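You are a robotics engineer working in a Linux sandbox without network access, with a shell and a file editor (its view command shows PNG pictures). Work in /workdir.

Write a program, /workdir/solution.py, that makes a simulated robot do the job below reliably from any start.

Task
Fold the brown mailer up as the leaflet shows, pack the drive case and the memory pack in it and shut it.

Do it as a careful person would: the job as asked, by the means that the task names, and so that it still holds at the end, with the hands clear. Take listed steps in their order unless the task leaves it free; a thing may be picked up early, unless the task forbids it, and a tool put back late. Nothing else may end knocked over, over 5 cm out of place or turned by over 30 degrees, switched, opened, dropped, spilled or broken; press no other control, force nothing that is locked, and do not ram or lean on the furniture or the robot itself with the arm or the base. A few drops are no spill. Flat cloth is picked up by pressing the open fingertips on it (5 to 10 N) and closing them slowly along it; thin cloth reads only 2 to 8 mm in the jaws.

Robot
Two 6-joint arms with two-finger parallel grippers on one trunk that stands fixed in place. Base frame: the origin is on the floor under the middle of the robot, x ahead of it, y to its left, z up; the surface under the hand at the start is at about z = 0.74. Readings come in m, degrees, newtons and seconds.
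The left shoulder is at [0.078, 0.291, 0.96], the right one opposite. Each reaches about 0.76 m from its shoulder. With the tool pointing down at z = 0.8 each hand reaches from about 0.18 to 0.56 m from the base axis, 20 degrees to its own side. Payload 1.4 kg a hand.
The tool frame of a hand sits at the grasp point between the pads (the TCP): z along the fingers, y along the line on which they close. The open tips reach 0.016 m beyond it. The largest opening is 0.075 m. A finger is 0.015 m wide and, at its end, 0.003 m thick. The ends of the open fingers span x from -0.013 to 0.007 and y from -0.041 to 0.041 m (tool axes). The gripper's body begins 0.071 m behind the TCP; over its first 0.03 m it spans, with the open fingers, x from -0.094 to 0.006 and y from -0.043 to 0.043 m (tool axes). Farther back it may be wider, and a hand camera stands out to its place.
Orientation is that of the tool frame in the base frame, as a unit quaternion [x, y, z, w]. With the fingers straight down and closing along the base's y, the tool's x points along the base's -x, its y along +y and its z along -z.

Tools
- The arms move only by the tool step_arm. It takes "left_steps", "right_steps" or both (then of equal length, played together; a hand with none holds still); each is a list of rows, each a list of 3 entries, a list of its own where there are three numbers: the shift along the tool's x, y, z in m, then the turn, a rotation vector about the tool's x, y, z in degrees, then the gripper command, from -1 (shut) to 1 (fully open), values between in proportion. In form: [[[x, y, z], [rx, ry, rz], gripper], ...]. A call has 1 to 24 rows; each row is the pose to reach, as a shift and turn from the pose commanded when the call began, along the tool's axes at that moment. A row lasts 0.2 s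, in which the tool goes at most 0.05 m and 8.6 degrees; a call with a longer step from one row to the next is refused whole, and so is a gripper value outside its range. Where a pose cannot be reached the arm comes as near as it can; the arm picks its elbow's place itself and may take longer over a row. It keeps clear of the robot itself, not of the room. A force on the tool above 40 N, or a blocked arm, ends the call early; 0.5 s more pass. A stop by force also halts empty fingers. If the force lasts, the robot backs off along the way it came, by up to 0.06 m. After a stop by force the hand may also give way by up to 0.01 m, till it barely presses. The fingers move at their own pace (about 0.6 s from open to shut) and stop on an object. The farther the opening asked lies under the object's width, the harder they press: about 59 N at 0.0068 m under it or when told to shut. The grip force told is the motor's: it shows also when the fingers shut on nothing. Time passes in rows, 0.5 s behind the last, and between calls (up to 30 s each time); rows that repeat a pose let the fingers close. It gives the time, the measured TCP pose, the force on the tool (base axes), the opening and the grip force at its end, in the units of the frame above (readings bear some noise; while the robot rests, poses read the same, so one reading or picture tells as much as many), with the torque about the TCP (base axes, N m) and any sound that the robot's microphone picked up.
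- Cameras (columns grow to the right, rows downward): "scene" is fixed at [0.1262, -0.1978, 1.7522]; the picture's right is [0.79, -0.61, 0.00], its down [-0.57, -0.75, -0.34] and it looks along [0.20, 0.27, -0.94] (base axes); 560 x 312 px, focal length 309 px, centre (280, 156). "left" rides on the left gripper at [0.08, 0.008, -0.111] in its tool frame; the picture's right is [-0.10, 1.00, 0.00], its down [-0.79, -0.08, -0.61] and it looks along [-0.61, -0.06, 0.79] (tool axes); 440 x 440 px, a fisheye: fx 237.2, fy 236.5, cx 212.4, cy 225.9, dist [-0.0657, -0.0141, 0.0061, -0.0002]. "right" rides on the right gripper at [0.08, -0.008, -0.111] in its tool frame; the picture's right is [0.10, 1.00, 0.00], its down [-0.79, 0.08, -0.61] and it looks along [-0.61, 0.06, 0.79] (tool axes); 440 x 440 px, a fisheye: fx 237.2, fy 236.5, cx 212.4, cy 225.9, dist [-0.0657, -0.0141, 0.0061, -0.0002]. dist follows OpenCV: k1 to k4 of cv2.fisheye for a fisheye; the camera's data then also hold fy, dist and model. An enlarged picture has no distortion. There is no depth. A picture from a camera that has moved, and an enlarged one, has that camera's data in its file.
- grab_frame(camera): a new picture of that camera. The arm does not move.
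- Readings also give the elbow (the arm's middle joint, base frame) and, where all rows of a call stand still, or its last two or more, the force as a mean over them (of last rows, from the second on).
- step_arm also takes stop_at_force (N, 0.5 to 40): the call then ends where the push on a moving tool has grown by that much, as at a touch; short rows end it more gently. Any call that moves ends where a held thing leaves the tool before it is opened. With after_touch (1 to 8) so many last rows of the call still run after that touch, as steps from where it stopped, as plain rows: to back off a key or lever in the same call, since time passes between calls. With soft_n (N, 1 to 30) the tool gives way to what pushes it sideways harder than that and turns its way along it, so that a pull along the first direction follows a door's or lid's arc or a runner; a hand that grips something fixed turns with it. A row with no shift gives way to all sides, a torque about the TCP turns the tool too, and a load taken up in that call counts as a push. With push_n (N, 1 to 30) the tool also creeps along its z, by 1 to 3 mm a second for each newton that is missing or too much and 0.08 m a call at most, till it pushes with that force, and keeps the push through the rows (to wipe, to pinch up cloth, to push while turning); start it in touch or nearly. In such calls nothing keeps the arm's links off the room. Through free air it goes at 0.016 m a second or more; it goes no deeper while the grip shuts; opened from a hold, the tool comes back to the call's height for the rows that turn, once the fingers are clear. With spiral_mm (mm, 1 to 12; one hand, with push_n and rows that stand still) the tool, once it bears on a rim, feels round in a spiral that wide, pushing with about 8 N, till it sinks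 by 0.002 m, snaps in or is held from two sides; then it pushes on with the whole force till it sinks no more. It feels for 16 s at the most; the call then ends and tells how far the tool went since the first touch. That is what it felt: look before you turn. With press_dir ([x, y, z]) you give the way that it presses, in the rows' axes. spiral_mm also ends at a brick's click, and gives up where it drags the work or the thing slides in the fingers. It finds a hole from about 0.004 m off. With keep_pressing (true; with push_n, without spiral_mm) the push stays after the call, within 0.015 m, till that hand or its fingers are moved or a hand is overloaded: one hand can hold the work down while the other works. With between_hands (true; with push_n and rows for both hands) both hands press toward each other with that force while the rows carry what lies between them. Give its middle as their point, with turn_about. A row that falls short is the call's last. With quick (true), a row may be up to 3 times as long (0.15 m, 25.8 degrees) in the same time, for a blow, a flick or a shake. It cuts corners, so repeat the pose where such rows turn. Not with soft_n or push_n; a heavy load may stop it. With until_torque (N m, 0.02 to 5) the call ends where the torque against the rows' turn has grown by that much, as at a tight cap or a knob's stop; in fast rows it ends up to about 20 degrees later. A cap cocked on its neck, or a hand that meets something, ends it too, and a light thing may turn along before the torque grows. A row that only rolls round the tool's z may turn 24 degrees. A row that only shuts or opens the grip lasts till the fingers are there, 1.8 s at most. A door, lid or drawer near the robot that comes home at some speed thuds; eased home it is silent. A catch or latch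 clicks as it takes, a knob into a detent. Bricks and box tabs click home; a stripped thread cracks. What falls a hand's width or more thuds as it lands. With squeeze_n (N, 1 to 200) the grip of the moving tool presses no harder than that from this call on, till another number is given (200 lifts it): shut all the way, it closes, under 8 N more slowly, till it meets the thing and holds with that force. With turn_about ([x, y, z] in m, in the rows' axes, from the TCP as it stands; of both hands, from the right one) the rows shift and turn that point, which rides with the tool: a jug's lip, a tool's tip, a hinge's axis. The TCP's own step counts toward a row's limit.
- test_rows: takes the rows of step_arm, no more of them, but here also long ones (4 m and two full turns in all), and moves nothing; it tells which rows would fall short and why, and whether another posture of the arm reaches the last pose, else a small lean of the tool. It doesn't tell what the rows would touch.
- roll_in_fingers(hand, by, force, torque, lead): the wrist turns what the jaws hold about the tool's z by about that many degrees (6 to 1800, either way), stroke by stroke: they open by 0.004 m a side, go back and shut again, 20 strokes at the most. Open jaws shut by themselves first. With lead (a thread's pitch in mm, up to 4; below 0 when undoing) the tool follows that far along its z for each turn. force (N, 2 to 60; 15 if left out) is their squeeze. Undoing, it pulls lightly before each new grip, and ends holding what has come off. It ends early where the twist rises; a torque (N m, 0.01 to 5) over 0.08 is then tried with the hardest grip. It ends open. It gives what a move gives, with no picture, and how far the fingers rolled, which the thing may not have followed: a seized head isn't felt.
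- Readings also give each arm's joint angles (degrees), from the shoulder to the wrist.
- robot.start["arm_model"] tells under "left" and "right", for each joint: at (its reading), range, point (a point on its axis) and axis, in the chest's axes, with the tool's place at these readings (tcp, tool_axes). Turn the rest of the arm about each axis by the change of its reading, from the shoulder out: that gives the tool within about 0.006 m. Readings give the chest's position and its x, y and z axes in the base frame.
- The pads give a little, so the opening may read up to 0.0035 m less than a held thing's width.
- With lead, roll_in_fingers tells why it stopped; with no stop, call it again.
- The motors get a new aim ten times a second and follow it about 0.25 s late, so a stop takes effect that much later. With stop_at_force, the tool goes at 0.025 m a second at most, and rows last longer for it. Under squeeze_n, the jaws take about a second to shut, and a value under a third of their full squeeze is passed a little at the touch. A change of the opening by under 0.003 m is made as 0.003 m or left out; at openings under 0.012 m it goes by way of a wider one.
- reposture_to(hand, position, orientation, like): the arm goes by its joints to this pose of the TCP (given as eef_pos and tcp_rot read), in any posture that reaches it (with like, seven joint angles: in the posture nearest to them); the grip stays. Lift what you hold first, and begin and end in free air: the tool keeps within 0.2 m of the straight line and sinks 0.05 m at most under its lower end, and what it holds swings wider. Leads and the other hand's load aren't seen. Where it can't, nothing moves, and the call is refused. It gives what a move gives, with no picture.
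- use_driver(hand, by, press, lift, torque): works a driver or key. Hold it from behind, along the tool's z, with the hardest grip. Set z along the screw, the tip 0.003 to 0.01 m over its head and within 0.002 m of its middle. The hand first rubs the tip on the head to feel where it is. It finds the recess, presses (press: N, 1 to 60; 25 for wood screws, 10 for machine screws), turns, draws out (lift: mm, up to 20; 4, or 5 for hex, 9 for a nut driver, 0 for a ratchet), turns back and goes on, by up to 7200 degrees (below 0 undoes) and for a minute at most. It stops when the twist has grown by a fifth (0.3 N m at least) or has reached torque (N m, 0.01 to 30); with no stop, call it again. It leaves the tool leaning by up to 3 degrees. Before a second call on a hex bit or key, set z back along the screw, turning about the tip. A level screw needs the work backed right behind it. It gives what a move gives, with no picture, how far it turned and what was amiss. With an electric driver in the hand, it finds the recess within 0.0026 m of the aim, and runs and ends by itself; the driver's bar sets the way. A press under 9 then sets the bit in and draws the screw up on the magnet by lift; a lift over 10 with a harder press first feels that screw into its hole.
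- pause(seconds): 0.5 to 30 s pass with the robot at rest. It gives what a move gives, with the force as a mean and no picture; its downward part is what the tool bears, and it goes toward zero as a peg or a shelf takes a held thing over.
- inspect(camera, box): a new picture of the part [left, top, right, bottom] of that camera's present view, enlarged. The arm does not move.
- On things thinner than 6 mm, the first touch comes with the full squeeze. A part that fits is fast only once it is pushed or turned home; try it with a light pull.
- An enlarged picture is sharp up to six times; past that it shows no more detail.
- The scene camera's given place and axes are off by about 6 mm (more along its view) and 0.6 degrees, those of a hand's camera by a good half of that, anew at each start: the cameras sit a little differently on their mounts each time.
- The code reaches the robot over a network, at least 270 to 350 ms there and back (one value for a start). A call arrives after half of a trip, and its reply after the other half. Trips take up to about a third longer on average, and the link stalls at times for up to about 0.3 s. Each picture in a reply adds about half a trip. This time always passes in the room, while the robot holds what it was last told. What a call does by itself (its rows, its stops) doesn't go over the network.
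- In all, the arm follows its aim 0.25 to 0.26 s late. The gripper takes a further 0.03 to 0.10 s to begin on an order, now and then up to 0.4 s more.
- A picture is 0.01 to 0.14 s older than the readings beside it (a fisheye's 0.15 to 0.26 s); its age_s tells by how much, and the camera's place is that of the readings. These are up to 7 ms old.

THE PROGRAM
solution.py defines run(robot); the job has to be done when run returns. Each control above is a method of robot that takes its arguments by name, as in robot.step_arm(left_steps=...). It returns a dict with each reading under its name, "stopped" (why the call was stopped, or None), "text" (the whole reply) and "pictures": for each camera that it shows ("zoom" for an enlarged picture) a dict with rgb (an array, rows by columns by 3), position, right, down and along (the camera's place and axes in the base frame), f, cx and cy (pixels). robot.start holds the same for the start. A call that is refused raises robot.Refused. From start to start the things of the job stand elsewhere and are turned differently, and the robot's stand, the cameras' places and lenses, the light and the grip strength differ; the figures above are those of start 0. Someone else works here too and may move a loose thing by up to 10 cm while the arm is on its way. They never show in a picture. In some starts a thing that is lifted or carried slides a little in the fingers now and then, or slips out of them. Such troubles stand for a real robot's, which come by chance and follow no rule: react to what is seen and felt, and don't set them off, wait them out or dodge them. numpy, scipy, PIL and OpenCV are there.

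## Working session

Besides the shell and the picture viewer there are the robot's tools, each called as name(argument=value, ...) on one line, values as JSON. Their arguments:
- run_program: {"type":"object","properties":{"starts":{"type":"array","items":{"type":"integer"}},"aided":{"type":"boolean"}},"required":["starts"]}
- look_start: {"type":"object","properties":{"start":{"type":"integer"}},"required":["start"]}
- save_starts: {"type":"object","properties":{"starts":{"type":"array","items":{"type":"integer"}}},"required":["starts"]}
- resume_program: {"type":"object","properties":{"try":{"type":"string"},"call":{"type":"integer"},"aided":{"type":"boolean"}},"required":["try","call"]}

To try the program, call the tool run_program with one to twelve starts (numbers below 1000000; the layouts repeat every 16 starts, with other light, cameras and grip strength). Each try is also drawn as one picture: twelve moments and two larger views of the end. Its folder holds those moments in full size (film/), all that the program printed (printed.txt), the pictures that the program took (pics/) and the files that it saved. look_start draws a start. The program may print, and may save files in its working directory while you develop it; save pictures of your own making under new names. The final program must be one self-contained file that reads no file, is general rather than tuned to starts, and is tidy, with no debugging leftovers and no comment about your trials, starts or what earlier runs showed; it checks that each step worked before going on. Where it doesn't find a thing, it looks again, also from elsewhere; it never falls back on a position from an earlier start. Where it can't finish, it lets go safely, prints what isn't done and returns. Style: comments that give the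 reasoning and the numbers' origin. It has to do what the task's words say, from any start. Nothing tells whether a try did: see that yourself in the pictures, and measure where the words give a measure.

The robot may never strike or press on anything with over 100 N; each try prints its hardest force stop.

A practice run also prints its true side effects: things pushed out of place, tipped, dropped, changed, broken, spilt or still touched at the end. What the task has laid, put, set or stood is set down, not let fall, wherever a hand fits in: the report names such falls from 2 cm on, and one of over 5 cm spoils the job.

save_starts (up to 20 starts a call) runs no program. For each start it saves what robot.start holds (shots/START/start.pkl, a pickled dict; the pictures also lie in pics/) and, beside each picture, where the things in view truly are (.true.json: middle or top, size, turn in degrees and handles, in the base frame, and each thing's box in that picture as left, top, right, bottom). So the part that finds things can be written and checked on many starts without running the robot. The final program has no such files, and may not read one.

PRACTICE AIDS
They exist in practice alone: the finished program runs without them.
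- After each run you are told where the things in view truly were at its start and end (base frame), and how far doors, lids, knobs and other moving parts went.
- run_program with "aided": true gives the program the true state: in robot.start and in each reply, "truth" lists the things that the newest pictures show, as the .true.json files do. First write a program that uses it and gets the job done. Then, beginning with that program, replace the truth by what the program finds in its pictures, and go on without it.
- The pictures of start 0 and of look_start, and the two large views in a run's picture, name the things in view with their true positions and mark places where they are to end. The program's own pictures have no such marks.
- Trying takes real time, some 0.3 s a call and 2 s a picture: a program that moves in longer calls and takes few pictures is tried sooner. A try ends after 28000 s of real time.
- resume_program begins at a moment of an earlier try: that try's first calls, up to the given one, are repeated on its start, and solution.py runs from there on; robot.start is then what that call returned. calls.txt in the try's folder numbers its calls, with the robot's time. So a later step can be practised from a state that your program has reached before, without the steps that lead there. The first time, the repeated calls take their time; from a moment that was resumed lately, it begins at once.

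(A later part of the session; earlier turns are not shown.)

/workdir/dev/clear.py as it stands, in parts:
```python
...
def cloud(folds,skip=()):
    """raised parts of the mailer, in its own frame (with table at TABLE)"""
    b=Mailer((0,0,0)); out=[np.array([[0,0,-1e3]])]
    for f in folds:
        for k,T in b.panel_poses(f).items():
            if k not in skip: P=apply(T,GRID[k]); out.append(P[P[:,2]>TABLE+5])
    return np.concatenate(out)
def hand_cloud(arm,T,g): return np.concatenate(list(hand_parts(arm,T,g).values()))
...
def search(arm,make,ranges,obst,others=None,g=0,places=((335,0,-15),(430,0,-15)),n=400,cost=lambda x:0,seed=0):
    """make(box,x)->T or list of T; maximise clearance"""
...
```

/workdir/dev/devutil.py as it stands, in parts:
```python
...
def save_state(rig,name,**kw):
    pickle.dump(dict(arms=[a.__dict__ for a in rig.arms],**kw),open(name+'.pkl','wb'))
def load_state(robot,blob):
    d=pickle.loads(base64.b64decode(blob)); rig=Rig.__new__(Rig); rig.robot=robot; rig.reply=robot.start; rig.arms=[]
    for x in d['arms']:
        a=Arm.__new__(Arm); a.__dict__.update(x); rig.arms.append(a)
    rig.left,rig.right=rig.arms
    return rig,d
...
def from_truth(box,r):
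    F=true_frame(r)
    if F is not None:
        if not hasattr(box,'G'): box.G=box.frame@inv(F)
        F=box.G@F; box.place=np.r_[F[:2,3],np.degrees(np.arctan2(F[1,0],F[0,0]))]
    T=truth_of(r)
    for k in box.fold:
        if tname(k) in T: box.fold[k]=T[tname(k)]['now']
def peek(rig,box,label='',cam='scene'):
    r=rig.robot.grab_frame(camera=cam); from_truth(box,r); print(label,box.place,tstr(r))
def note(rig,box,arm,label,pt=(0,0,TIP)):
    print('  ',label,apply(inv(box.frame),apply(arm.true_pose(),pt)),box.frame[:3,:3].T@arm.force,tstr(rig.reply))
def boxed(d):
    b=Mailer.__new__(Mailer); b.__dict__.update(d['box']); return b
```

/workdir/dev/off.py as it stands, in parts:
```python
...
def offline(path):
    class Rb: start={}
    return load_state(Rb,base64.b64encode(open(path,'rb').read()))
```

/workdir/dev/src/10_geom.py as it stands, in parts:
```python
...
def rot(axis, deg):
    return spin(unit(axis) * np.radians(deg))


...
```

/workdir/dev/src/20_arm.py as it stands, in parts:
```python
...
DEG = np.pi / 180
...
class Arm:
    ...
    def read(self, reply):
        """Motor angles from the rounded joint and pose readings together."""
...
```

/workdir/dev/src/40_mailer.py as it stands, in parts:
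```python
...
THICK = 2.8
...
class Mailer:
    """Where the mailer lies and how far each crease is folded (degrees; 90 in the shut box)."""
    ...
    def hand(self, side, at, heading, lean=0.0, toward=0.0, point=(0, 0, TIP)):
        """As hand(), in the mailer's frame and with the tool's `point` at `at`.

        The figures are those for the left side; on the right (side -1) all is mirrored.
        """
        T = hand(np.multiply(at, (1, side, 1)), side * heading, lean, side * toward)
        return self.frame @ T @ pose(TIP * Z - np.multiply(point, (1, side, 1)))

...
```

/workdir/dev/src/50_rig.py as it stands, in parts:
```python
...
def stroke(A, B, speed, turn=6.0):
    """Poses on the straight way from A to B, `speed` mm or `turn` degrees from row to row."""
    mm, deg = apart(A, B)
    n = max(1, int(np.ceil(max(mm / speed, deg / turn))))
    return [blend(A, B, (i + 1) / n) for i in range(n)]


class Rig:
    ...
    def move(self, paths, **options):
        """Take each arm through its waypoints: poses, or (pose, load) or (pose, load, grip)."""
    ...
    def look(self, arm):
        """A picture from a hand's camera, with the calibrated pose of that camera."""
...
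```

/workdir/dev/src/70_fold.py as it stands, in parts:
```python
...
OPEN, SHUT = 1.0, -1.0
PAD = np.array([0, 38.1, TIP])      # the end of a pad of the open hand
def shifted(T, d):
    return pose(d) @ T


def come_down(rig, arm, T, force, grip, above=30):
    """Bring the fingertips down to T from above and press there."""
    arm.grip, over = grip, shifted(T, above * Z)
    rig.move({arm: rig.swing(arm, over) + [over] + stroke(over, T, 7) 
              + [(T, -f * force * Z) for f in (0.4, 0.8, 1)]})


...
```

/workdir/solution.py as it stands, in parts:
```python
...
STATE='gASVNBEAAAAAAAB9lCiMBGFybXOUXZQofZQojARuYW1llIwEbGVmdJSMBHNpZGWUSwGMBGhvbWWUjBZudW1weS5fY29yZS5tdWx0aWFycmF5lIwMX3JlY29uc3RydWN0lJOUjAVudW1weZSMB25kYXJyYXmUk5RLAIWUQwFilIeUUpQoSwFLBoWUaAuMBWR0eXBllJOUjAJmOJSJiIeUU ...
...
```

```bash
cd /workdir && cat dev/devutil.py dev/build.sh dev/last.sh dev/e9.py dev/e7.py dev/off.py dev/clear.py; cat dev/p1.py | head -60
```

```text
# ---- development helpers
import pickle, base64
np.set_printoptions(precision=1,suppress=True,linewidth=200)
def tname(k):
    if isinstance(k,tuple): return 'brown mailer '+('left ' if k[1]>0 else 'right ')+{'outer':'outer wall','top':'wall top','inner':'inner wall','wing':'lid wing'}.get(k[0],k[0])
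    return 'brown mailer '+{'front':'front wall','back':'back wall','flap':'tuck flap'}.get(k,k)
def short(k): return (k[0].replace('front ear','fe').replace('back ear','be')+('L' if k[1]>0 else 'R')) if isinstance(k,tuple) else k
def truth_of(r): return {t['name']:t for t in r.get('truth',[])}
def tstr(r,all=False):
    T=truth_of(r); m=T.get('brown mailer')
    s=f"[{m['centre'][0]*1000:.0f} {m['centre'][1]*1000:.0f} {m['centre'][2]*1000:.0f} y{m['yaw']+90:.0f} t{m['tilt']}] " if m else ''
    return s+' '.join(f"{short(k)}={T[tname(k)]['now']:.0f}" for k in PANELS if tname(k) in T and (all or abs(T[tname(k)]['now'])>0.9))
def true_place(r):
    T=truth_of(r); m=T['brown mailer']; return np.array([m['centre'][0]*1000,m['centre'][1]*1000,m['yaw']+90.])
def save_state(rig,name,**kw):
    pickle.dump(dict(arms=[a.__dict__ for a in rig.arms],**kw),open(name+'.pkl','wb'))
def load_state(robot,blob):
    d=pickle.loads(base64.b64decode(blob)); rig=Rig.__new__(Rig); rig.robot=robot; rig.reply=robot.start; rig.arms=[]
    for x in d['arms']:
        a=Arm.__new__(Arm); a.__dict__.update(x); rig.arms.append(a)
    rig.left,rig.right=rig.arms
    return rig,d
def true_frame(r):
    T=truth_of(r); m=T.get('brown mailer')
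    if not m: return None
    A=[(0,0)];B=[m['centre'][:2]]
    for k,p in (('front',(-54,0)),('back',(54,0)),(('outer',1),(0,93)),(('outer',-1),(0,-93))):
        if tname(k) in T: A.append(p);B.append(T[tname(k)]['pivot'][:2])
    A=np.array(A,float);B=np.array(B)*1000; a=A-A.mean(0);b=B-B.mean(0); y0=(m['yaw']+90)*DEG
    yaw=np.degrees(np.arctan2((a[:,0]*b[:,1]-a[:,1]*b[:,0]).sum()+8000*np.sin(y0),(a*b).sum()+8000*np.cos(y0)))
    return on_table(*(B.mean(0)-rot(Z,yaw)[:2,:2]@A.mean(0)),yaw)
def from_truth(box,r):
    F=true_frame(r)
    if F is not None:
        if not hasattr(box,'G'): box.G=box.frame@inv(F)
        F=box.G@F; box.place=np.r_[F[:2,3],np.degrees(np.arctan2(F[1,0],F[0,0]))]
    T=truth_of(r)
    for k in box.fold:
        if tname(k) in T: box.fold[k]=T[tname(k)]['now']
def peek(rig,box,label='',cam='scene'):
    r=rig.robot.grab_frame(camera=cam); from_truth(box,r); print(label,box.place,tstr(r))
def note(rig,box,arm,label,pt=(0,0,TIP)):
    print('  ',label,apply(inv(box.frame),apply(arm.true_pose(),pt)),box.frame[:3,:3].T@arm.force,tstr(rig.reply))
def boxed(d):
    b=Mailer.__new__(Mailer); b.__dict__.update(d['box']); return b
#!/bin/bash
# build.sh experiment.py [state.pkl]
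cd /workdir
cat dev/src/[1-8]*.py dev/devutil.py > solution.py
if [ -n "$2" ]; then echo "STATE='$(base64 -w0 $2)'" >> solution.py; fi
cat $1 >> solution.py
python3 -m py_compile solution.py
#!/bin/bash
# last.sh cols scale [n last pictures] [run dir]: montage of the program's pictures
cd /workdir; d=${4:-$(ls -dt runs/*/ | head -1)}
python3 dev/mont.py pics/m.png $1 $2 $(ls $d/pics/*.png | tail -${3:-8})
def run(robot):
    rig,d=load_state(robot,STATE); L,R=rig.arms; box=boxed(d)
    come_down(rig,L,box.hand(1,(-29,10,THICK),65,34,-55),20,SHUT); note(rig,box,L,'hold')
    from_truth(box,rig.reply); M=box.frame; P=PAD*(1,-1,1); out=M[:3,0]
    T=box.hand(-1,(112.3,103,0),-90,5,180,PAD)
    come_down(rig,R,shifted(T,6*out),2.5,OPEN); note(rig,box,R,'down',P)
    v=rig.look(R); print(place_flat([v],box.place),box.place)
    robot.inspect(camera='right',box=[100,150,220,270])
    rig.move({R:[(t,-2.5*Z) for t in stroke(R.goal,T,3)]}); note(rig,box,R,'at',P)
    for f in (2,4,6):
        rig.move({R:[(T,-2.5*Z-f*out)]*2}); note(rig,box,R,f,P)
        if f==4: robot.inspect(camera='right',box=[100,150,220,270])
    for a in (2,4,6,10):
        Rr=rot(-M[:3,1],a); sp=58*out
        rig.move({R:[(shifted(T,Rr@sp-sp),Rr@(1.5*Z-6*out))]}); note(rig,box,R,a,P)
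def run(robot):
    rig,d=load_state(robot,STATE); L,R=rig.arms; place=d['place']; M=on_table(*place); yaw=place[2]
    def H(p,heading,lean=0,toward=0,pt=(0,0,TIP)):
        T=hand(p,heading,lean,toward); return M@T@pose(np.array([0,0,TIP])-pt)
    def rel(a,pt=(0,0,TIP)): return apply(inv(M),apply(a.true_pose(),pt))
    def ang(): return truth_of(rig.reply)['brown mailer right back ear']['now']
    L.grip=1;R.grip=-1
    TL=H((75,30,THICK),-90,30,-90,(6,0,TIP))
    rig.move({L:rig.swing(L,pose(40*Z)@TL)})
    rig.move({L:stroke(L.goal,TL,8)+[(TL,-15*Z)]*2})
    print('hold',rel(L),L.force)
    for name,grip,heading,lean,pt,F in (('pad6',1,0,5,(0,-38,TIP),8),('y10',-1,0,10,(0,2.5,TIP),9),('pad20',1,0,20,(0,-38,TIP),12)):
        R.grip=grip
        T=H((78,-152,0),heading,lean,90,pt)
        rig.move({R:rig.swing(R,pose(30*Z)@T)})
        v=rig.look(R); place,n=place_flat([v],place); M=on_table(*place); u=M[:3,1]
        T=H((78,-149,0),heading,lean,90,pt)
        rig.move({R:stroke(R.goal,T,8)+[(T,-2.5*Z)]*2})
        T=H((78,-140,0),heading,lean,90,pt)
        rig.move({R:[(t,-2.5*Z) for t in stroke(R.goal,T,3)]+[(T,-2.5*Z+u*f) for f in np.linspace(1,F,5)]}); print(name,'push',rel(R,pt),R.force,tstr(rig.reply))
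        path=[]
        for a in np.arange(4,41,4):
            r=50; c,s=np.cos(a*DEG),np.sin(a*DEG)
            path.append((H((78,-90-r*c,r*s),heading,lean,90,pt),F*(u*c-Z*s)+1.5*(u*s+Z*c)))
        rig.move({R:path}); print('  ',a,rel(R,pt),R.force,tstr(rig.reply))
        rig.look(R)
        if ang()>20: break
        rig.move({R:stroke(R.goal,pose(-30*u+10*Z)@R.goal,10)}); print('  off',tstr(rig.reply))
    else: return
    rig.move({R:stroke(R.goal,pose(-30*u)@R.goal,10)}); print('  off',tstr(rig.reply))
    save_state(rig,'s',place=place)
    for i in range(2):
        rig.take(robot.pause(seconds=10)); print('  wait',ang())
# offline access to the sources
import glob,pickle
exec(''.join(open(f).read() for f in sorted(glob.glob('/workdir/dev/src/[1-8]*.py')))+open('/workdir/dev/devutil.py').read())
def offline(path):
    class Rb: start={}
    return load_state(Rb,base64.b64encode(open(path,'rb').read()))
# offline clearance checks: exec after off.py
from scipy.spatial import cKDTree
def box_pts(x0,x1,y0,y1,z0,z1,st=8):
    g=[np.linspace(a,b,max(2,int((b-a)/st)+1)) for a,b in ((x0,x1),(y0,y1),(z0,z1))]
    P=np.stack(np.meshgrid(*g,indexing='ij'),-1).reshape(-1,3)
    return P[(P[:,0]==x0)|(P[:,0]==x1)|(P[:,1]==y0)|(P[:,1]==y1)|(P[:,2]==z0)|(P[:,2]==z1)]
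def _finger():
    out=[]
    for z in np.r_[np.arange(16,-30,-2.),np.arange(-30,-72,-4.)]:
        x0=np.interp(z,[-71,-50,-28,16],[-94,-94,-48,-5]); t=np.interp(z,[-71,-62,-45,-16,-9,16],[30,30,21,8.7,6.4,2.4])
        for x in np.linspace(x0,6.5,max(3,int((6.5-x0)/4))): out+=[(x,0,z),(x,t,z)]
    return np.array(out)
FING=_finger()
BODY=np.r_[box_pts(-94,6,-48,48,-105,-71),box_pts(-78,-10,-34,34,-160,-105)]
def hand_parts(arm,T,g):
    cam=np.r_[box_pts(70,100,-16,16,-138,-102)+(0,8*arm.side,0),box_pts(-10,70,-8,8,-135,-118)]
    f=FING+(0,g/2,0); F=np.r_[f,f*(1,-1,1)]; tip=F[:,2]>6
    return {'tip':apply(T,F[tip]),'fing':apply(T,F[~tip]),'body':apply(T,BODY),'cam':apply(T,cam)}
def link_pts(arm,q):
    T,p,a=arm.chain(q+arm.bend(q,arm.way,arm.error)); F=arm.foot(arm.error)
    L=[p[2],p[3],p[4],apply(T,(-44,0,-150))]
    return apply(F,np.concatenate([np.linspace(a,b,12) for a,b in zip(L,L[1:])]))
def poly_dist(poly,Q):
    a=np.array(poly,float); b=np.roll(a,-1,0); d=b-a
    t=np.clip(((Q[:,None]-a)*d).sum(2)/(d*d).sum(1),0,1); D=np.linalg.norm(Q[:,None]-a-t[...,None]*d,axis=2).min(1)
    up=(a[:,1]>Q[:,1:2])!=(b[:,1]>Q[:,1:2]); xx=a[:,0]+(Q[:,1:2]-a[:,1])*d[:,0]/np.where(d[:,1]==0,1e-9,d[:,1])
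    return np.where((up&(Q[:,:1]<xx)).sum(1)%2==1,-D,D)
def panel_gap(box,P):
    res={}
    for k,T in box.panel_poses().items():
        Q=apply(inv(T),P); h=np.abs(Q[:,2]-THICK/2)-THICK/2; near=h<40
        if not near.any(): continue
        d=poly_dist(PANELS[k][3],Q[near,:2]); res[k]=np.hypot(np.maximum(d,0),np.maximum(h[near],0)).min()
    return res
def report(rig,box,hands,label='',lim=8):
    """hands: {arm:(T,opening)}"""
    s=label; clouds={}
    for arm,(T,g) in hands.items():
        q,m=arm.angles_for(T,getattr(arm,'last',arm.aim))
        if m>1: q,m=arm.angles_for(T,arm.home)
        if m<1: arm.last=q
        parts=hand_parts(arm,T,g); lk=link_pts(arm,q); clouds[arm]=(np.concatenate(list(parts.values())),lk)
        s+=f" | {arm.name[0].upper()} q={np.degrees(q).round().astype(int).tolist()}"+(f" MISS {m:.0f}" if m>1 else '')
        for n,P in parts.items():
            near=[f"{short(k)}:{v:.0f}" for k,v in panel_gap(box,P).items() if v<(lim if n!='tip' else 3)]
            if n!='tip' and P[:,2].min()-TABLE<(lim if n!='fing' else 1): near.append(f"table:{P[:,2].min()-TABLE:.0f}")
            if near: s+=f" {n}({','.join(near)})"
        A=clouds[arm][0]; d=np.hypot(np.maximum(A[:,0]-135,0),np.maximum(np.abs(A[:,2]-895)-25,0)).min()
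        if d<30: s+=f" base:{d:.0f}"
    if len(clouds)==2:
        (A,la),(B,lb)=clouds.values(); ta,tb=cKDTree(A),cKDTree(B)
        s+=f" | hands {ta.query(B)[0].min():.0f} links {min(ta.query(lb)[0].min()-38,tb.query(la)[0].min()-38,cKDTree(la).query(lb)[0].min()-76):.0f}"
    print(s)
def draw(rig,box,hands,name='/workdir/pics/m.png',sc=1.0):
    ims=[]; c=np.r_[box.place[:2],TABLE]
    for ax in ((-Y,-X,(300,260)),(X,-Z,(300,400)),(-Y,-Z,(300,400))):
        im=np.full((460,600,3),255,np.uint8); pr=lambda P:(np.c_[(P-c)@ax[0],(P-c)@ax[1]]*sc+ax[2]).round().astype(np.int32)
        for arm,(T,g) in hands.items():
            for p in pr(np.concatenate(list(hand_parts(arm,T,g).values()))): cv2.circle(im,tuple(map(int,p)),0,(200,0,0) if arm.side>0 else (0,0,200))
            cv2.polylines(im,[pr(link_pts(arm,arm.angles_for(T,getattr(arm,'last',arm.aim))[0]))],False,(120,120,120),3)
        for k,T in box.panel_poses().items(): cv2.polylines(im,[pr(apply(T,np.c_[np.array(PANELS[k][3]),np.full(len(PANELS[k][3]),1.4)]))],True,(0,110,160),1)
        ims.append(im)
    cv2.imwrite(name,np.hstack(ims))
def _grid(poly,st=5):
    a=np.array(poly,float); lo,hi=a.min(0),a.max(0)
    G=np.stack(np.meshgrid(np.arange(lo[0],hi[0],st),np.arange(lo[1],hi[1],st)),-1).reshape(-1,2)
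    G=np.r_[G[poly_dist(poly,G)<0],along_edges([poly+poly[:1]],st)[0]]
    return np.c_[G,np.full(len(G),1.4)]
GRID={k:_grid(p[3]) for k,p in PANELS.items()}
def cloud(folds,skip=()):
    """raised parts of the mailer, in its own frame (with table at TABLE)"""
    b=Mailer((0,0,0)); out=[np.array([[0,0,-1e3]])]
    for f in folds:
        for k,T in b.panel_poses(f).items():
            if k not in skip: P=apply(T,GRID[k]); out.append(P[P[:,2]>TABLE+5])
    return np.concatenate(out)
def hand_cloud(arm,T,g): return np.concatenate(list(hand_parts(arm,T,g).values()))
def margins(arm,T0,places):
    worst=1e9; base=1e9
    for pl in places:
        T=on_table(*pl)@inv(on_table(0,0,0))@T0; q,m=arm.angles_for(T,arm.home)
        if m>1: return -m,0
        worst=min(worst,np.degrees(np.minimum(q-arm.low,arm.high-q)).min(),np.degrees(q[2])-20)
        A=np.r_[apply(T,[(100,0,-120),(-94,0,-90),(0,45,-90),(0,-45,-90)])]; K=link_pts(arm,q)
        dd=lambda A:np.hypot(np.maximum(A[:,0]-135,0),np.maximum(np.abs(A[:,2]-895)-25,0)).min()
        base=min(base,dd(A)-15,dd(K[12:])-38)
    return worst,base
def search(arm,make,ranges,obst,others=None,g=0,places=((335,0,-15),(430,0,-15)),n=400,cost=lambda x:0,seed=0):
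    """make(box,x)->T or list of T; maximise clearance"""
    rng=np.random.default_rng(seed); lo,hi=np.array(ranges,float).T; b=Mailer((0,0,0)); to=cKDTree(obst); th=cKDTree(others) if others is not None else None
    def ev(x,bar):
        Ts=make(b,x); Ts=Ts if isinstance(Ts,list) else [Ts]; c=h=t=99
        for T in Ts:
            p=hand_parts(arm,T,g); F=p['fing']; Ft=apply(inv(T),F)[:,2]; A=np.r_[p['body'],p['cam']]
            c=min(c,to.query(A,distance_upper_bound=60)[0].min(),(to.query(F,distance_upper_bound=60)[0]*np.maximum(1,40/(16-Ft))).min())
            t=min(t,A[:,2].min()-TABLE-3,((F[:,2]-TABLE)*np.maximum(1,60/(16-Ft))).min())
            if th is not None: h=min(h,th.query(np.r_[A,F],distance_upper_bound=99)[0].min())
        sc=lambda j,bs:min(c/15,t/12,h/40,j/15,bs/30,1.3)+0.02*min(c/15,2)+0.02*min(h/40,2)-cost(x)
        if sc(99,99)<bar: return -9,None
        j,bs=np.min([margins(arm,T,places) for T in Ts],0)
        return sc(j,bs),dict(card=c,table=t,hand=h,joint=j,base=bs)
    best=(-9,None,lo)
    for i in range(n):
        x=rng.uniform(lo,hi) if i<n//2 else np.clip(best[2]+rng.normal(size=len(lo))*(hi-lo)*rng.choice([.02,.06]),lo,hi)
        s,info=ev(x,best[0])
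        if s>best[0]: best=(s,info,x)
    print(round(best[0],2),best[2].round(),{k:round(float(v)) for k,v in best[1].items()}); return best[2]
exec(open('/workdir/dev/off.py').read()); exec(open('/workdir/dev/clear.py').read())
rig,d=offline('/workdir/runs/006_start3/cal.pkl'); L,R=rig.arms
b=Mailer((0,0,0))
oth=np.concatenate([hand_cloud(R,b.hand(-1,(54+58.5*np.cos(t*DEG),102,58.5*np.sin(t*DEG)),-90,5,180,PAD),76) for t in (0,30,60)])
for seed in (0,1):
    search(L,lambda b,x:b.hand(1,(x[0],x[1],THICK),*x[2:]),[(-35,20),(-30,40),(-120,90),(0,45),(-150,30)],cloud([{'back':t} for t in (30,60,80,95)]),oth,cost=lambda x:x[3]/150+x[1]/200,seed=seed,n=600)
    search(L,lambda b,x:b.hand(1,(x[0],x[1],THICK),*x[2:]),[(-20,30),(150,185),(-30,30),(0,25),(-90,90)],cloud([{'back':t} for t in (60,80,100,115,130,145)]),None,76,cost=lambda x:x[3]/150+(x[1]-150)/100,seed=seed)
```

View /workdir/start0/pics/000_scene.png

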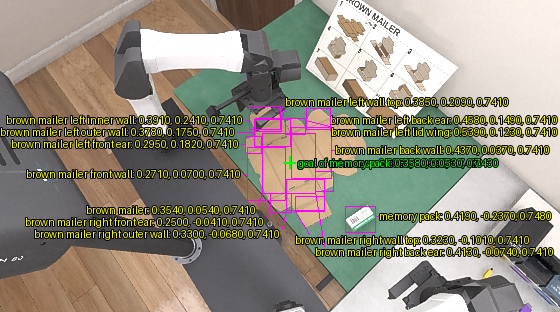

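```bash
cd /workdir && ls pics runs/00*/pics | head -120; python3 -c "
import json
d=json.load(open('shots/3/pics/000_scene.true.json')) if __import__('os').path.exists('shots/3/pics/000_scene.true.json') else None
print(json.dumps(d)[:5000])
"; ls shots/3 shots/3/*
```

```text
pics:
blank.npy
blank.png
leaf.png
m.png
scenes0.png
scenes1.png

runs/002_start12/pics:
000_left.json
000_left.png
000_right.json
000_right.png
000_scene.json
000_scene.png
001_zoom.json
001_zoom.png
002_zoom.json
002_zoom.png
003_zoom.json
003_zoom.png
004_zoom.json
004_zoom.png
005_zoom.json
005_zoom.png
006_zoom.json
006_zoom.png
007_zoom.json
007_zoom.png
008_zoom.json
008_zoom.png
009_zoom.json
009_zoom.png

runs/003_start7/pics:
000_left.json
000_left.png
000_right.json
000_right.png
000_scene.json
000_scene.png
007_left.json
007_left.png
008_zoom.json
008_zoom.png

runs/004_start12/pics:
000_left.json
000_left.png
000_right.json
000_right.png
000_scene.json
000_scene.png
001_zoom.json
001_zoom.png
002_zoom.json
002_zoom.png
003_zoom.json
003_zoom.png
004_zoom.json
004_zoom.png
005_zoom.json
005_zoom.png
006_zoom.json
006_zoom.png
011_left.json
011_left.png
013_zoom.json
013_zoom.png
014_zoom.json
014_zoom.png
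016_left.json
016_left.png
017_zoom.json
017_zoom.png
018_zoom.json
018_zoom.png
021_left.json
021_left.png
022_zoom.json
022_zoom.png
023_zoom.json
023_zoom.png
025_left.json
025_left.png
026_zoom.json
026_zoom.png
027_zoom.json
027_zoom.png
031_left.json
031_left.png
032_zoom.json
032_zoom.png
033_zoom.json
033_zoom.png

runs/005_start0/pics:
000_left.json
000_left.png
000_right.json
000_right.png
000_scene.json
000_scene.png
002_scene.json
002_scene.png
004_left.json
004_left.png
007_left.json
007_left.png
010_left.json
010_left.png
012_left.json
012_left.png
015_left.json
015_left.png
017_left.json
017_left.png
020_left.json
020_left.png
022_left.json
{"time_s": 0.0, "things": [{"name": "brown mailer", "centre": [0.383, -0.011, 0.741], "size": [0.186, 0.108, 0.003], "yaw": -83.0, "tilt": 0, "foot_top_z": [0.74, 0.743], "box": [249, 140, 313, 205]}, {"name": "drive case", "centre": [0.408, 0.301, 0.748], "size": [0.104, 0.038, 0.016], "yaw": -161.0, "tilt": 0, "foot_top_z": [0.74, 0.756]}, {"name": "brown mailer inside", "top": [0.387, -0.011, 0.743], "size": [0.142, 0.081], "yaw": -83.0}, {"name": "memory pack", "centre": [0.384, -0.375, 0.748], "size": [0.084, 0.044, 0.017], "yaw": -52.0, "tilt": 0, "foot_top_z": [0.74, 0.757], "box": [336, 262, 369, 288]}, {"name": "brown mailer right inner wall", "centre": [0.408, -0.201, 0.741], "handles": [[0.411, -0.223, 0.741]], "moves": "turns", "axis": [-0.99, -0.13, 0.0], "pivot": [0.404, -0.171, 0.741], "now": 0.0, "shut_open": [90.0, 0.0]}, {"name": "brown mailer right wall top", "centre": [0.404, -0.168, 0.741], "moves": "turns", "axis": [-0.99, -0.13, 0.0], "pivot": [0.404, -0.164, 0.741], "now": 0.0, "shut_open": [90.0, 0.0]}, {"name": "brown mailer right front ear", "centre": [0.316, -0.135, 0.741], "handles": [[0.322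, -0.152, 0.741]], "moves": "turns", "axis": [-0.99, -0.13, 0.0], "pivot": [0.311, -0.111, 0.741], "now": -0.0, "shut_open": [90.0, 0.0], "box": [273, 205, 297, 227]}, {"name": "brown mailer right outer wall", "centre": [0.4, -0.134, 0.741], "moves": "turns", "axis": [-0.99, -0.13, 0.0], "pivot": [0.396, -0.104, 0.741], "now": -0.0, "shut_open": [90.0, 0.0], "box": [288, 198, 309, 220]}, {"name": "brown mailer left front ear", "centre": [0.286, 0.091, 0.741], "handles": [[0.288, 0.109, 0.741]], "moves": "turns", "axis": [0.99, 0.13, 0.0], "pivot": [0.287, 0.067, 0.741], "now": -0.0, "shut_open": [90.0, 0.0], "box": [229, 151, 248, 173]}, {"name": "brown mailer right back ear", "centre": [0.481, -0.113, 0.741], "handles": [[0.479, -0.132, 0.741]], "moves": "turns", "axis": [-0.99, -0.13, 0.0], "pivot": [0.48, -0.089, 0.741], "now": 0.0, "shut_open": [90.0, 0.0]}, {"name": "brown mailer left outer wall", "centre": [0.367, 0.112, 0.741], "moves": "turns", "axis": [0.99, 0.13, 0.0], "pivot": [0.371, 0.081, 0.741], "now": -0.0, "shut_open": [90.0, 0.0], "box": [237, 126, 275, 160]}, {"name": "brown mailer left wall top", "centre": [0.363, 0.145, 0.741], "moves": "turns", "axis": [0.99, 0.13, 0.0], "pivot": [0.363, 0.142, 0.741], "now": 0.0, "shut_open": [90.0, 0.0], "box": [237, 126, 262, 146]}, {"name": "brown mailer left inner wall", "centre": [0.358, 0.178, 0.741], "handles": [[0.356, 0.2, 0.741]], "moves": "turns", "axis": [0.99, 0.13, 0.0], "pivot": [0.362, 0.149, 0.741], "now": 0.0, "shut_open": [90.0, 0.0], "box": [229, 121, 261, 145]}, {"name": "brown mailer front wall", "centre": [0.3, -0.022, 0.741], "moves": "turns", "axis": [-0.13, 0.99, 0.0], "pivot": [0.33, -0.018, 0.741], "now": 0.0, "shut_open": [90.0, 0.0], "box": [234, 161, 287, 218]}, {"name": "brown mailer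 back wall", "centre": [0.467, 0.0, 0.741], "moves": "turns", "axis": [0.13, -0.99, 0.0], "pivot": [0.437, -0.004, 0.741], "now": -0.0, "shut_open": [90.0, 0.0], "box": [276, 129, 327, 182]}, {"name": "brown mailer left back ear", "centre": [0.451, 0.112, 0.741], "handles": [[0.445, 0.13, 0.741]], "moves": "turns", "axis": [0.99, 0.13, 0.0], "pivot": [0.456, 0.089, 0.741], "now": 0.0, "shut_open": [90.0, 0.0], "box": [267, 122, 289, 140]}]}
shots/3/start.pkl

shots/3:
pics
start.pkl

shots/3/pics:
000_left.json
000_left.png
000_left.true.json
000_right.json
000_right.png
000_right.true.json
000_scene.json
000_scene.png
000_scene.true.json
```

View /workdir/pics/leaf.png

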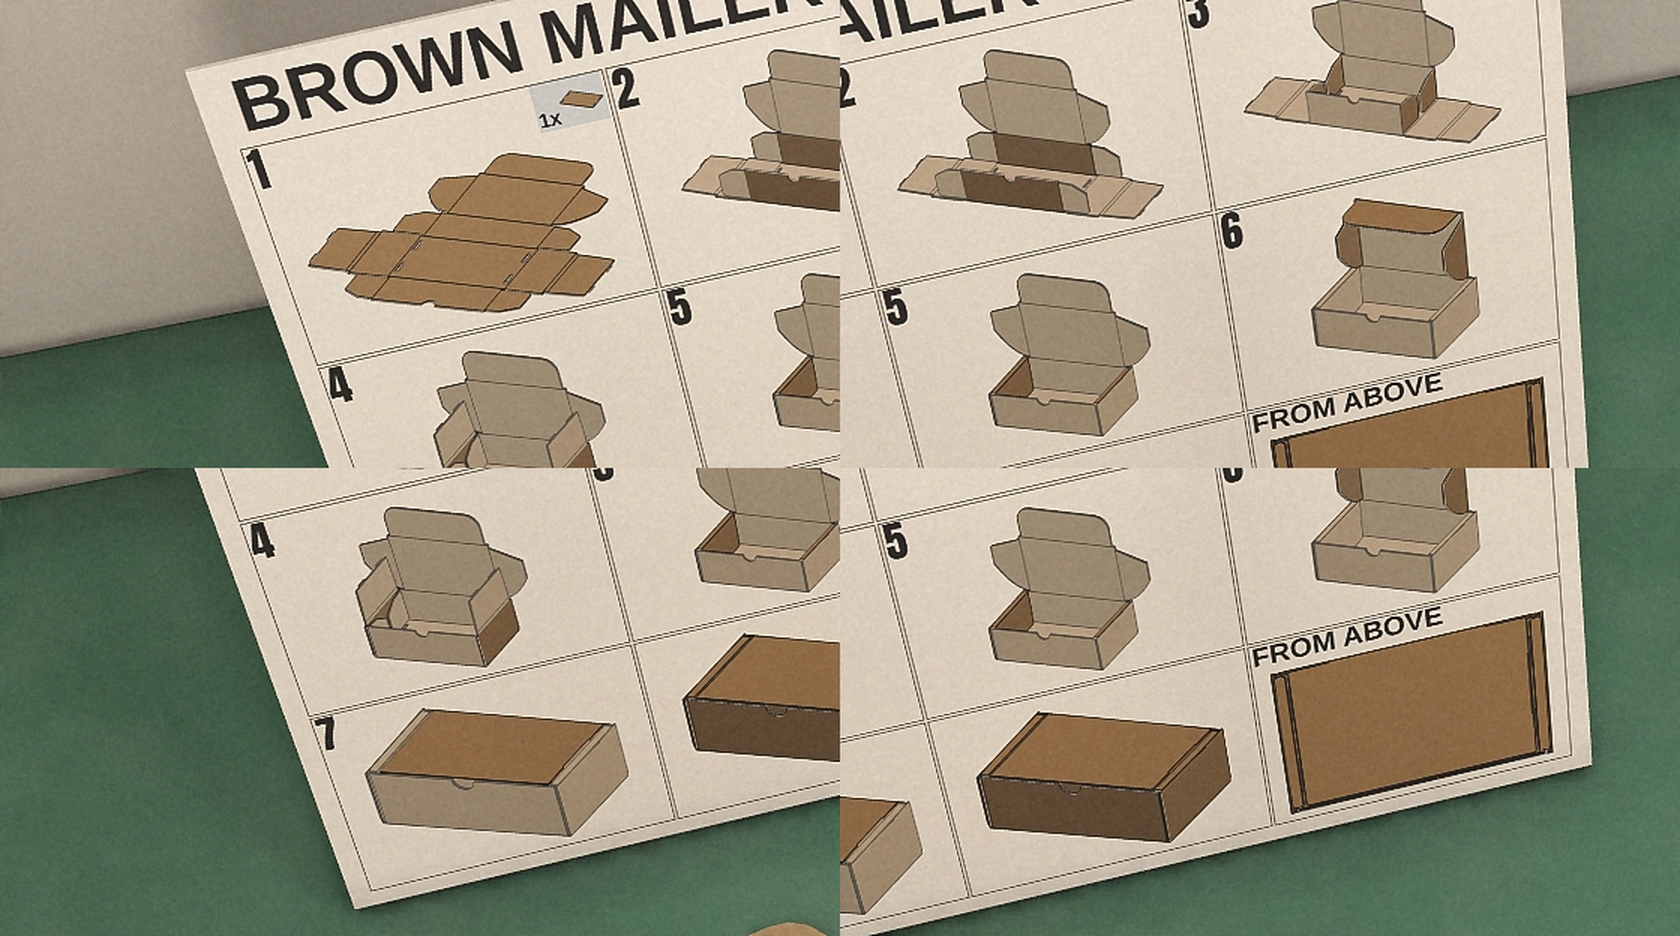

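View /workdir/pics/blank.png

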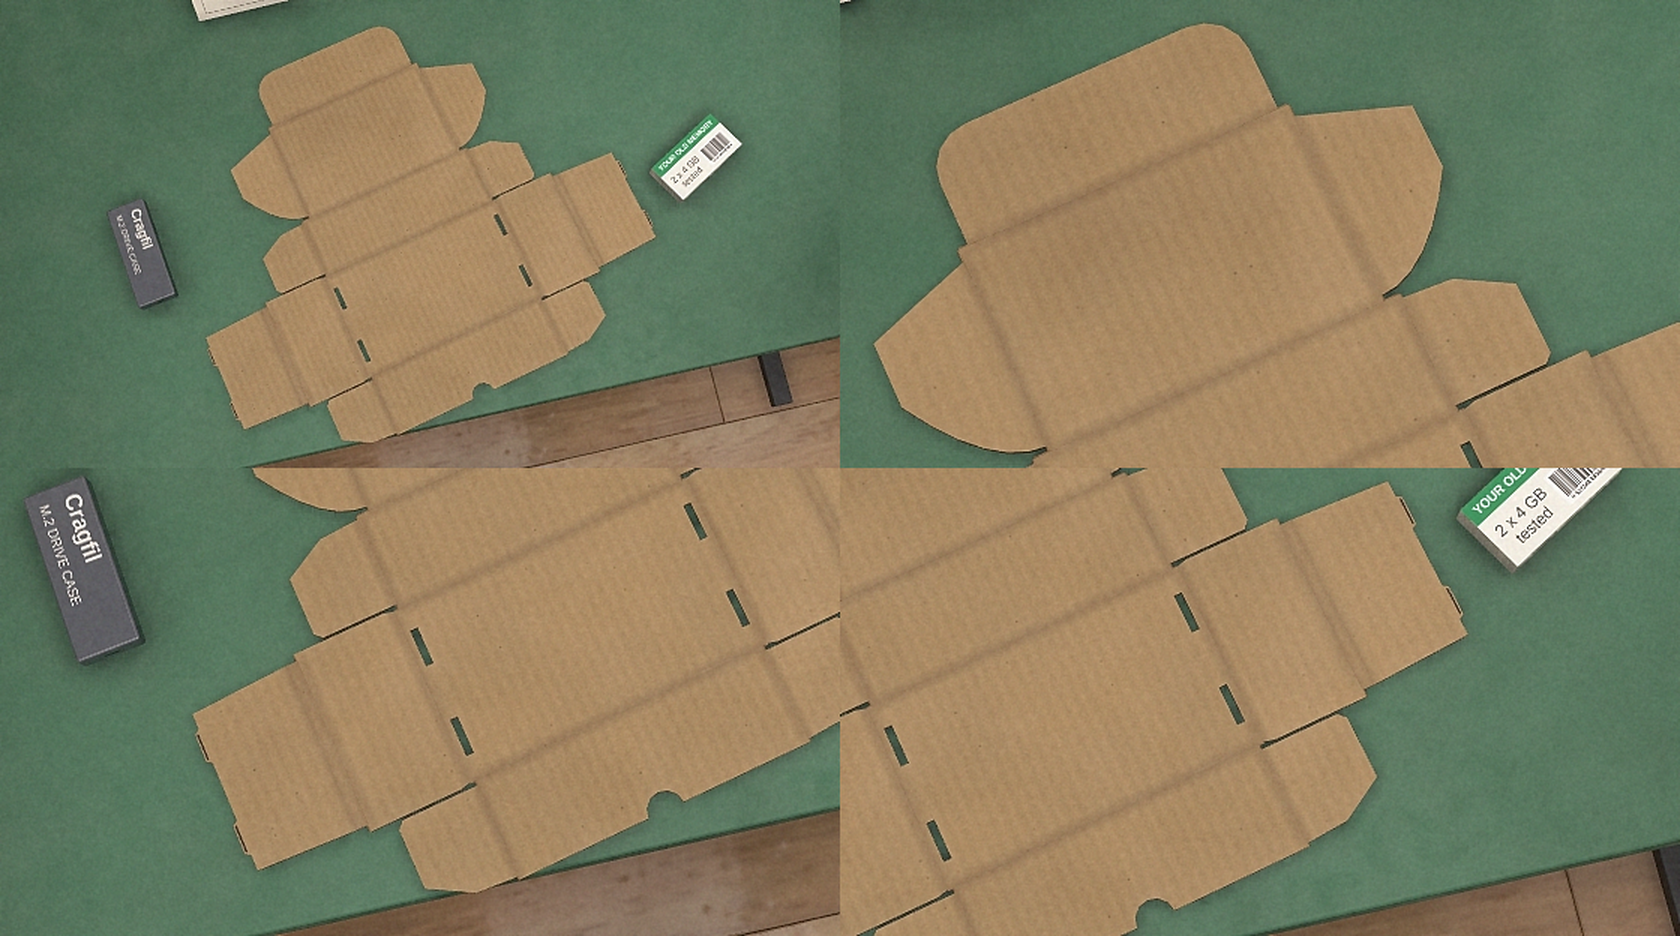

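View /workdir/pics/scenes0.png

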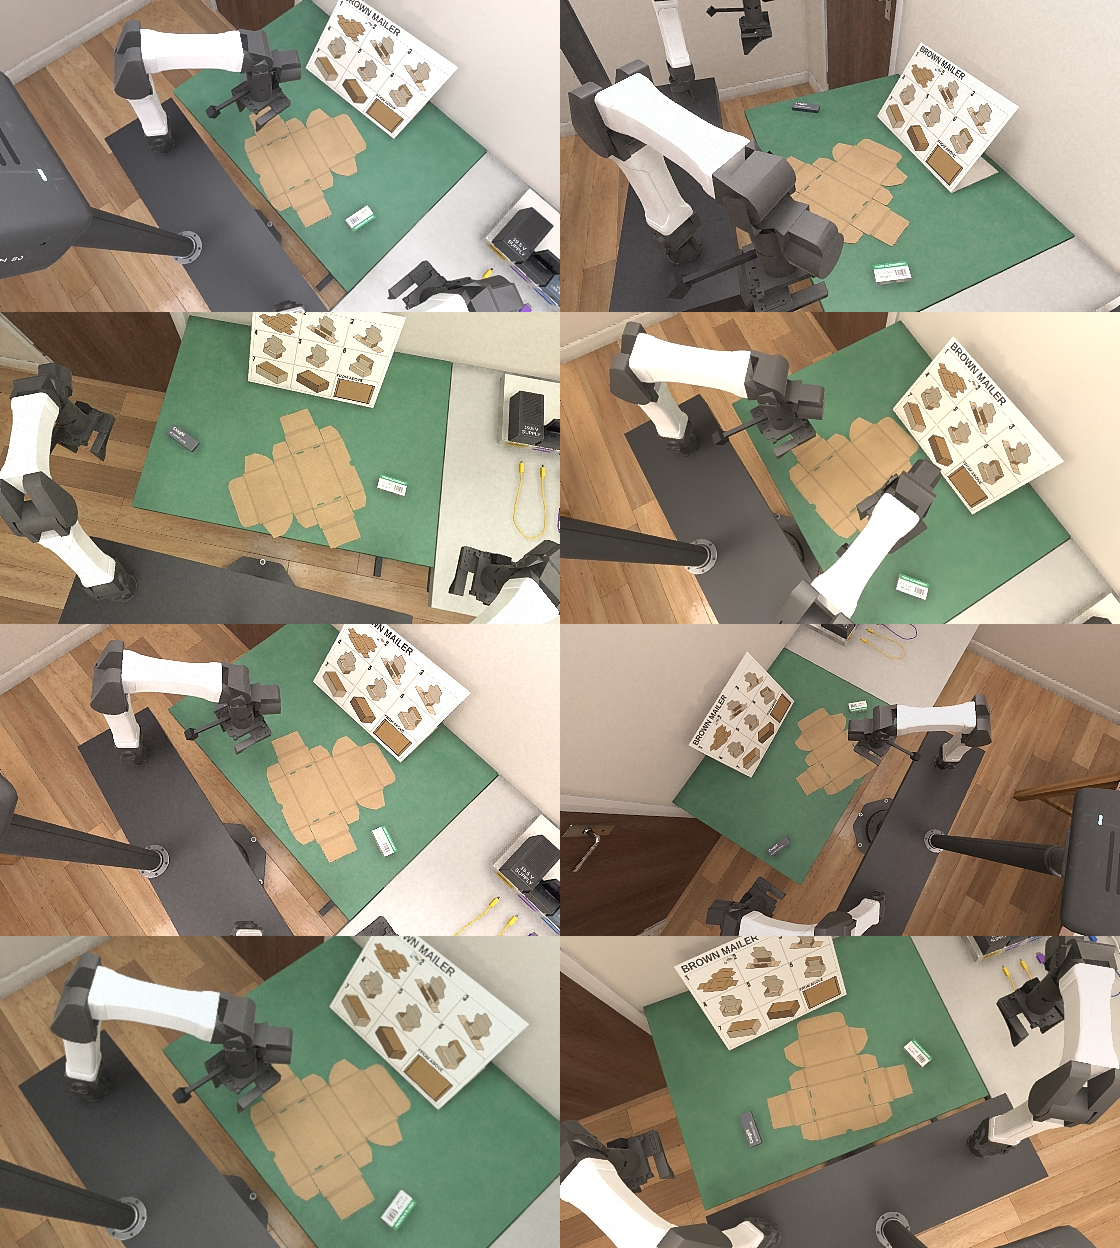

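```bash
cd /workdir && cat > dev/p2.py <<'EOF'
exec(open('/workdir/dev/off.py').read()); exec(open('/workdir/dev/clear.py').read())
rig,d=offline('/workdir/runs/006_start3/cal.pkl'); L,R=rig.arms
b=Mailer((0,0,0))
def wallpt(t,r,v): return (54+r*np.cos(t*DEG)+1.4*np.sin(t*DEG),v,1.4+r*np.sin(t*DEG)-1.4*np.cos(t*DEG))
oth=[hand_cloud(R,b.hand(-1,(54+58.5*np.cos(t*DEG),102,58.5*np.sin(t*DEG)),-90,5,180,PAD),76) for t in (0,30,60)]
oth+=[hand_cloud(R,b.hand(-1,wallpt(t,50,74),-10,l,-100),0) for t,l in ((35,56),(90,50),(140,45))]
oth=np.concatenate(oth)
for seed,w in ((0,100),(1,200)):
    search(L,lambda b,x:b.hand(1,(x[0],x[1],THICK),*x[2:]),[(-40,10),(-70,10),(-120,120),(0,48),(-150,30)],cloud([{'back':t} for t in (30,60,80,95,110)]),oth,cost=lambda x:x[3]/200+x[1]/w,seed=seed,n=800)
EOF
time python3 dev/p2.py
```

```text
1.04 [-36. -26.  63.  39. -13.] {'card': 30, 'table': 36, 'hand': 38, 'joint': 19, 'base': 28}
1.06 [-37. -65. -94.  36. -37.] {'card': 52, 'table': 39, 'hand': 35, 'joint': 46, 'base': 26}
real	0m29.275s
user	0m28.923s
sys	0m0.186s
```

```bash
cd /workdir && cat > dev/e10.py <<'EOF'
def run(robot):
    rig,d=load_state(robot,STATE); L,R=rig.arms; box=boxed(d)
    come_down(rig,L,box.hand(1,(-30,-55,THICK),-94,36,-37),20,SHUT); note(rig,box,L,'hold')
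    from_truth(box,rig.reply); M=box.frame; P=PAD*(1,-1,1); out=M[:3,0]
    T=box.hand(-1,(112.3,103,0),-90,5,180,PAD)
    come_down(rig,R,shifted(T,6*out),2.5,OPEN); note(rig,box,R,'down',P)
    F=5.5
    rig.move({R:[(t,-2.5*Z) for t in stroke(R.goal,T,3)]+[(T,-2.5*Z-f*out) for f in np.linspace(1,F,5)]}); note(rig,box,R,'at',P)
    for aa in ((3,6,9,12),(16,20,24,28),(32,36,40,44),(48,52,56,60)):
        path=[]
        for a in aa:
            Rr=rot(-M[:3,1],a); sp=58*out
            path.append((shifted(T,Rr@sp-sp),Rr@(1.5*Z-F*out)))
        rig.move({R:path}); note(rig,box,R,a,P)
        if a in (12,60): rig.look(R)
    peek(rig,box)
    save_state(rig,'s',box=box.__dict__)
EOF
dev/build.sh dev/e10.py runs/016_start3/s0.pkl
```

```text
(no output)
```

resume_program(try="016_start3", call=31, aided=true)

```text
start 3: the program ran to its end; ended at 86 s after 10 calls; force stops 0; side effects: mailer is still touched; picture: runs/019_start3/film.png
truly, at the start (base frame, m): brown mailer middle [0.383, -0.011, 0.741], turned -83.0 degrees; drive case middle [0.408, 0.301, 0.748], turned -161.0 degrees; brown mailer inside top [0.387, -0.011, 0.743], turned -83.0 degrees; memory pack middle [0.384, -0.375, 0.748], turned -52.0 degrees; brown mailer right inner wall middle [0.408, -0.201, 0.741], turned to 0.0 degrees (shut 90.0, open 0.0); brown mailer right wall top middle [0.404, -0.168, 0.741], turned to 0.0 degrees (shut 90.0, open 0.0); brown mailer right front ear middle [0.316, -0.135, 0.741], turned to -0.0 degrees (shut 90.0, open 0.0); brown mailer right outer wall middle [0.4, -0.134, 0.741], turned to -0.0 degrees (shut 90.0, open 0.0); brown mailer left front ear middle [0.286, 0.091, 0.741], turned to -0.0 degrees (shut 90.0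, open 0.0); brown mailer right back ear middle [0.481, -0.113, 0.741], turned to 0.0 degrees (shut 90.0, open 0.0); brown mailer left outer wall middle [0.367, 0.112, 0.741], turned to -0.0 degrees (shut 90.0, open 0.0); brown mailer left wall top middle [0.363, 0.145, 0.741], turned to 0.0 degrees (shut 90.0, open 0.0); brown mailer left inner wall middle [0.358, 0.178, 0.741], turned to 0.0 degrees (shut 90.0, open 0.0); brown mailer front wall middle [0.3, -0.022, 0.741], turned to 0.0 degrees (shut 90.0, open 0.0); brown mailer back wall middle [0.467, 0.0, 0.741], turned to -0.0 degrees (shut 90.0, open 0.0); brown mailer left back ear middle [0.451, 0.112, 0.741], turned to 0.0 degrees (shut 90.0, open 0.0)
truly, at the end (base frame, m): brown mailer middle [0.385, -0.014, 0.741], turned -103.0 degrees; drive case middle [0.408, 0.301, 0.748], turned -161.0 degrees; brown mailer inside top [0.389, -0.015, 0.743], turned -103.0 degrees; memory pack middle [0.384, -0.375, 0.748], turned -52.0 degrees; brown mailer right outer wall middle [0.357, -0.135, 0.742], turned to 0.0 degrees (shut 90.0, open 0.0); brown mailer front wall middle [0.304, 0.005, 0.742], turned to 0.1 degrees (shut 90.0, open 0.0); brown mailer right wall top middle [0.349, -0.168, 0.742], turned to -0.0 degrees (shut 90.0, open 0.0); brown mailer right front ear middle [0.278, -0.106, 0.742], turned to 0.0 degrees (shut 90.0, open 0.0); brown mailer right back ear middle [0.44, -0.144, 0.742], turned to 1.0 degrees (shut 90.0, open 0.0); brown mailer right inner wall middle [0.341, -0.2, 0.742], turned to 0.0 degrees (shut 90.0, open 0.0); brown mailer back wall middle [0.468, -0.034, 0.742], turned to 0.0 degrees (shut 90.0, open 0.0); brown mailer right lid wing middle [0.524, -0.155, 0.742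], turned to -0.0 degrees (shut 90.0, open 0.0); brown mailer left front ear middle [0.331, 0.115, 0.742], turned to 0.0 degrees (shut 90.0, open 0.0); brown mailer left outer wall middle [0.414, 0.106, 0.742], turned to 0.0 degrees (shut 90.0, open 0.0); brown mailer lid middle [0.548, -0.054, 0.742], turned to -0.0 degrees (shut 90.0, open 0.0); brown mailer left back ear middle [0.493, 0.077, 0.742], turned to 0.0 degrees (shut 90.0, open 0.0)
truly, parts that move: brown mailer right inner wall turns from 90 (shut) to 0 (open) degrees: 0 at the start, 0 to 0 on the way, 0 at the end; brown mailer right wall top turns from 90 (shut) to 0 (open) degrees: 0 at the start, 0 to 0 on the way, -0 at the end; brown mailer right front ear turns from 90 (shut) to 0 (open) degrees: -0 at the start, -0 to -0 on the way, 0 at the end; brown mailer right outer wall turns from 90 (shut) to 0 (open) degrees: -0 at the start, -0 to -0 on the way, 0 at the end; brown mailer left front ear turns from 90 (shut) to 0 (open) degrees: -0 at the start, -0 to -0 on the way, 0 at the end; brown mailer right back ear turns from 90 (shut) to 0 (open) degrees: 0 at the start, 0 to 2.5 on the way, 1 at the end; brown mailer left outer wall turns from 90 (shut) to 0 (open) degrees: -0 at the start, -0 to -0 on the way, 0 at the end; brown mailer left wall top turns from 90 (shut) to 0 (open) degrees: 0 at the start, 0 to 0 on the way, -0 at the end
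   hold [-38.3 -51.6  -4. ] [-2.7 -0.6 21.7] [385 -14 741 y-13 t0] 
   down [ 117.9 -101.4   -1.6] [1.8 2.6 5.2] [385 -14 741 y-13 t0] 
   at [ 109.6 -102.2   -2.2] [5.6 1.8 2.2] [385 -14 741 y-13 t0] 
   12 [ 109.1 -102.1    6.3] [ 6.8  1.  -2.7] [385 -14 741 y-13 t0] back=7 beR=2
   28 [  64.2 -115.4   14. ] [ 1.5  1.6 -0.1] [385 -14 741 y-13 t0] beR=1
   44 [  57.9 -116.3   25.8] [ 2.4  1.7 -0.8] [385 -14 741 y-13 t0] beR=1
   60 [  51.6 -113.2   33.5] [ 4.   3.2 -1.1] [385 -14 741 y-13 t0] beR=1
 [375.4 -12.8 -13.1] [385 -14 741 y-13 t0] beR=1
```

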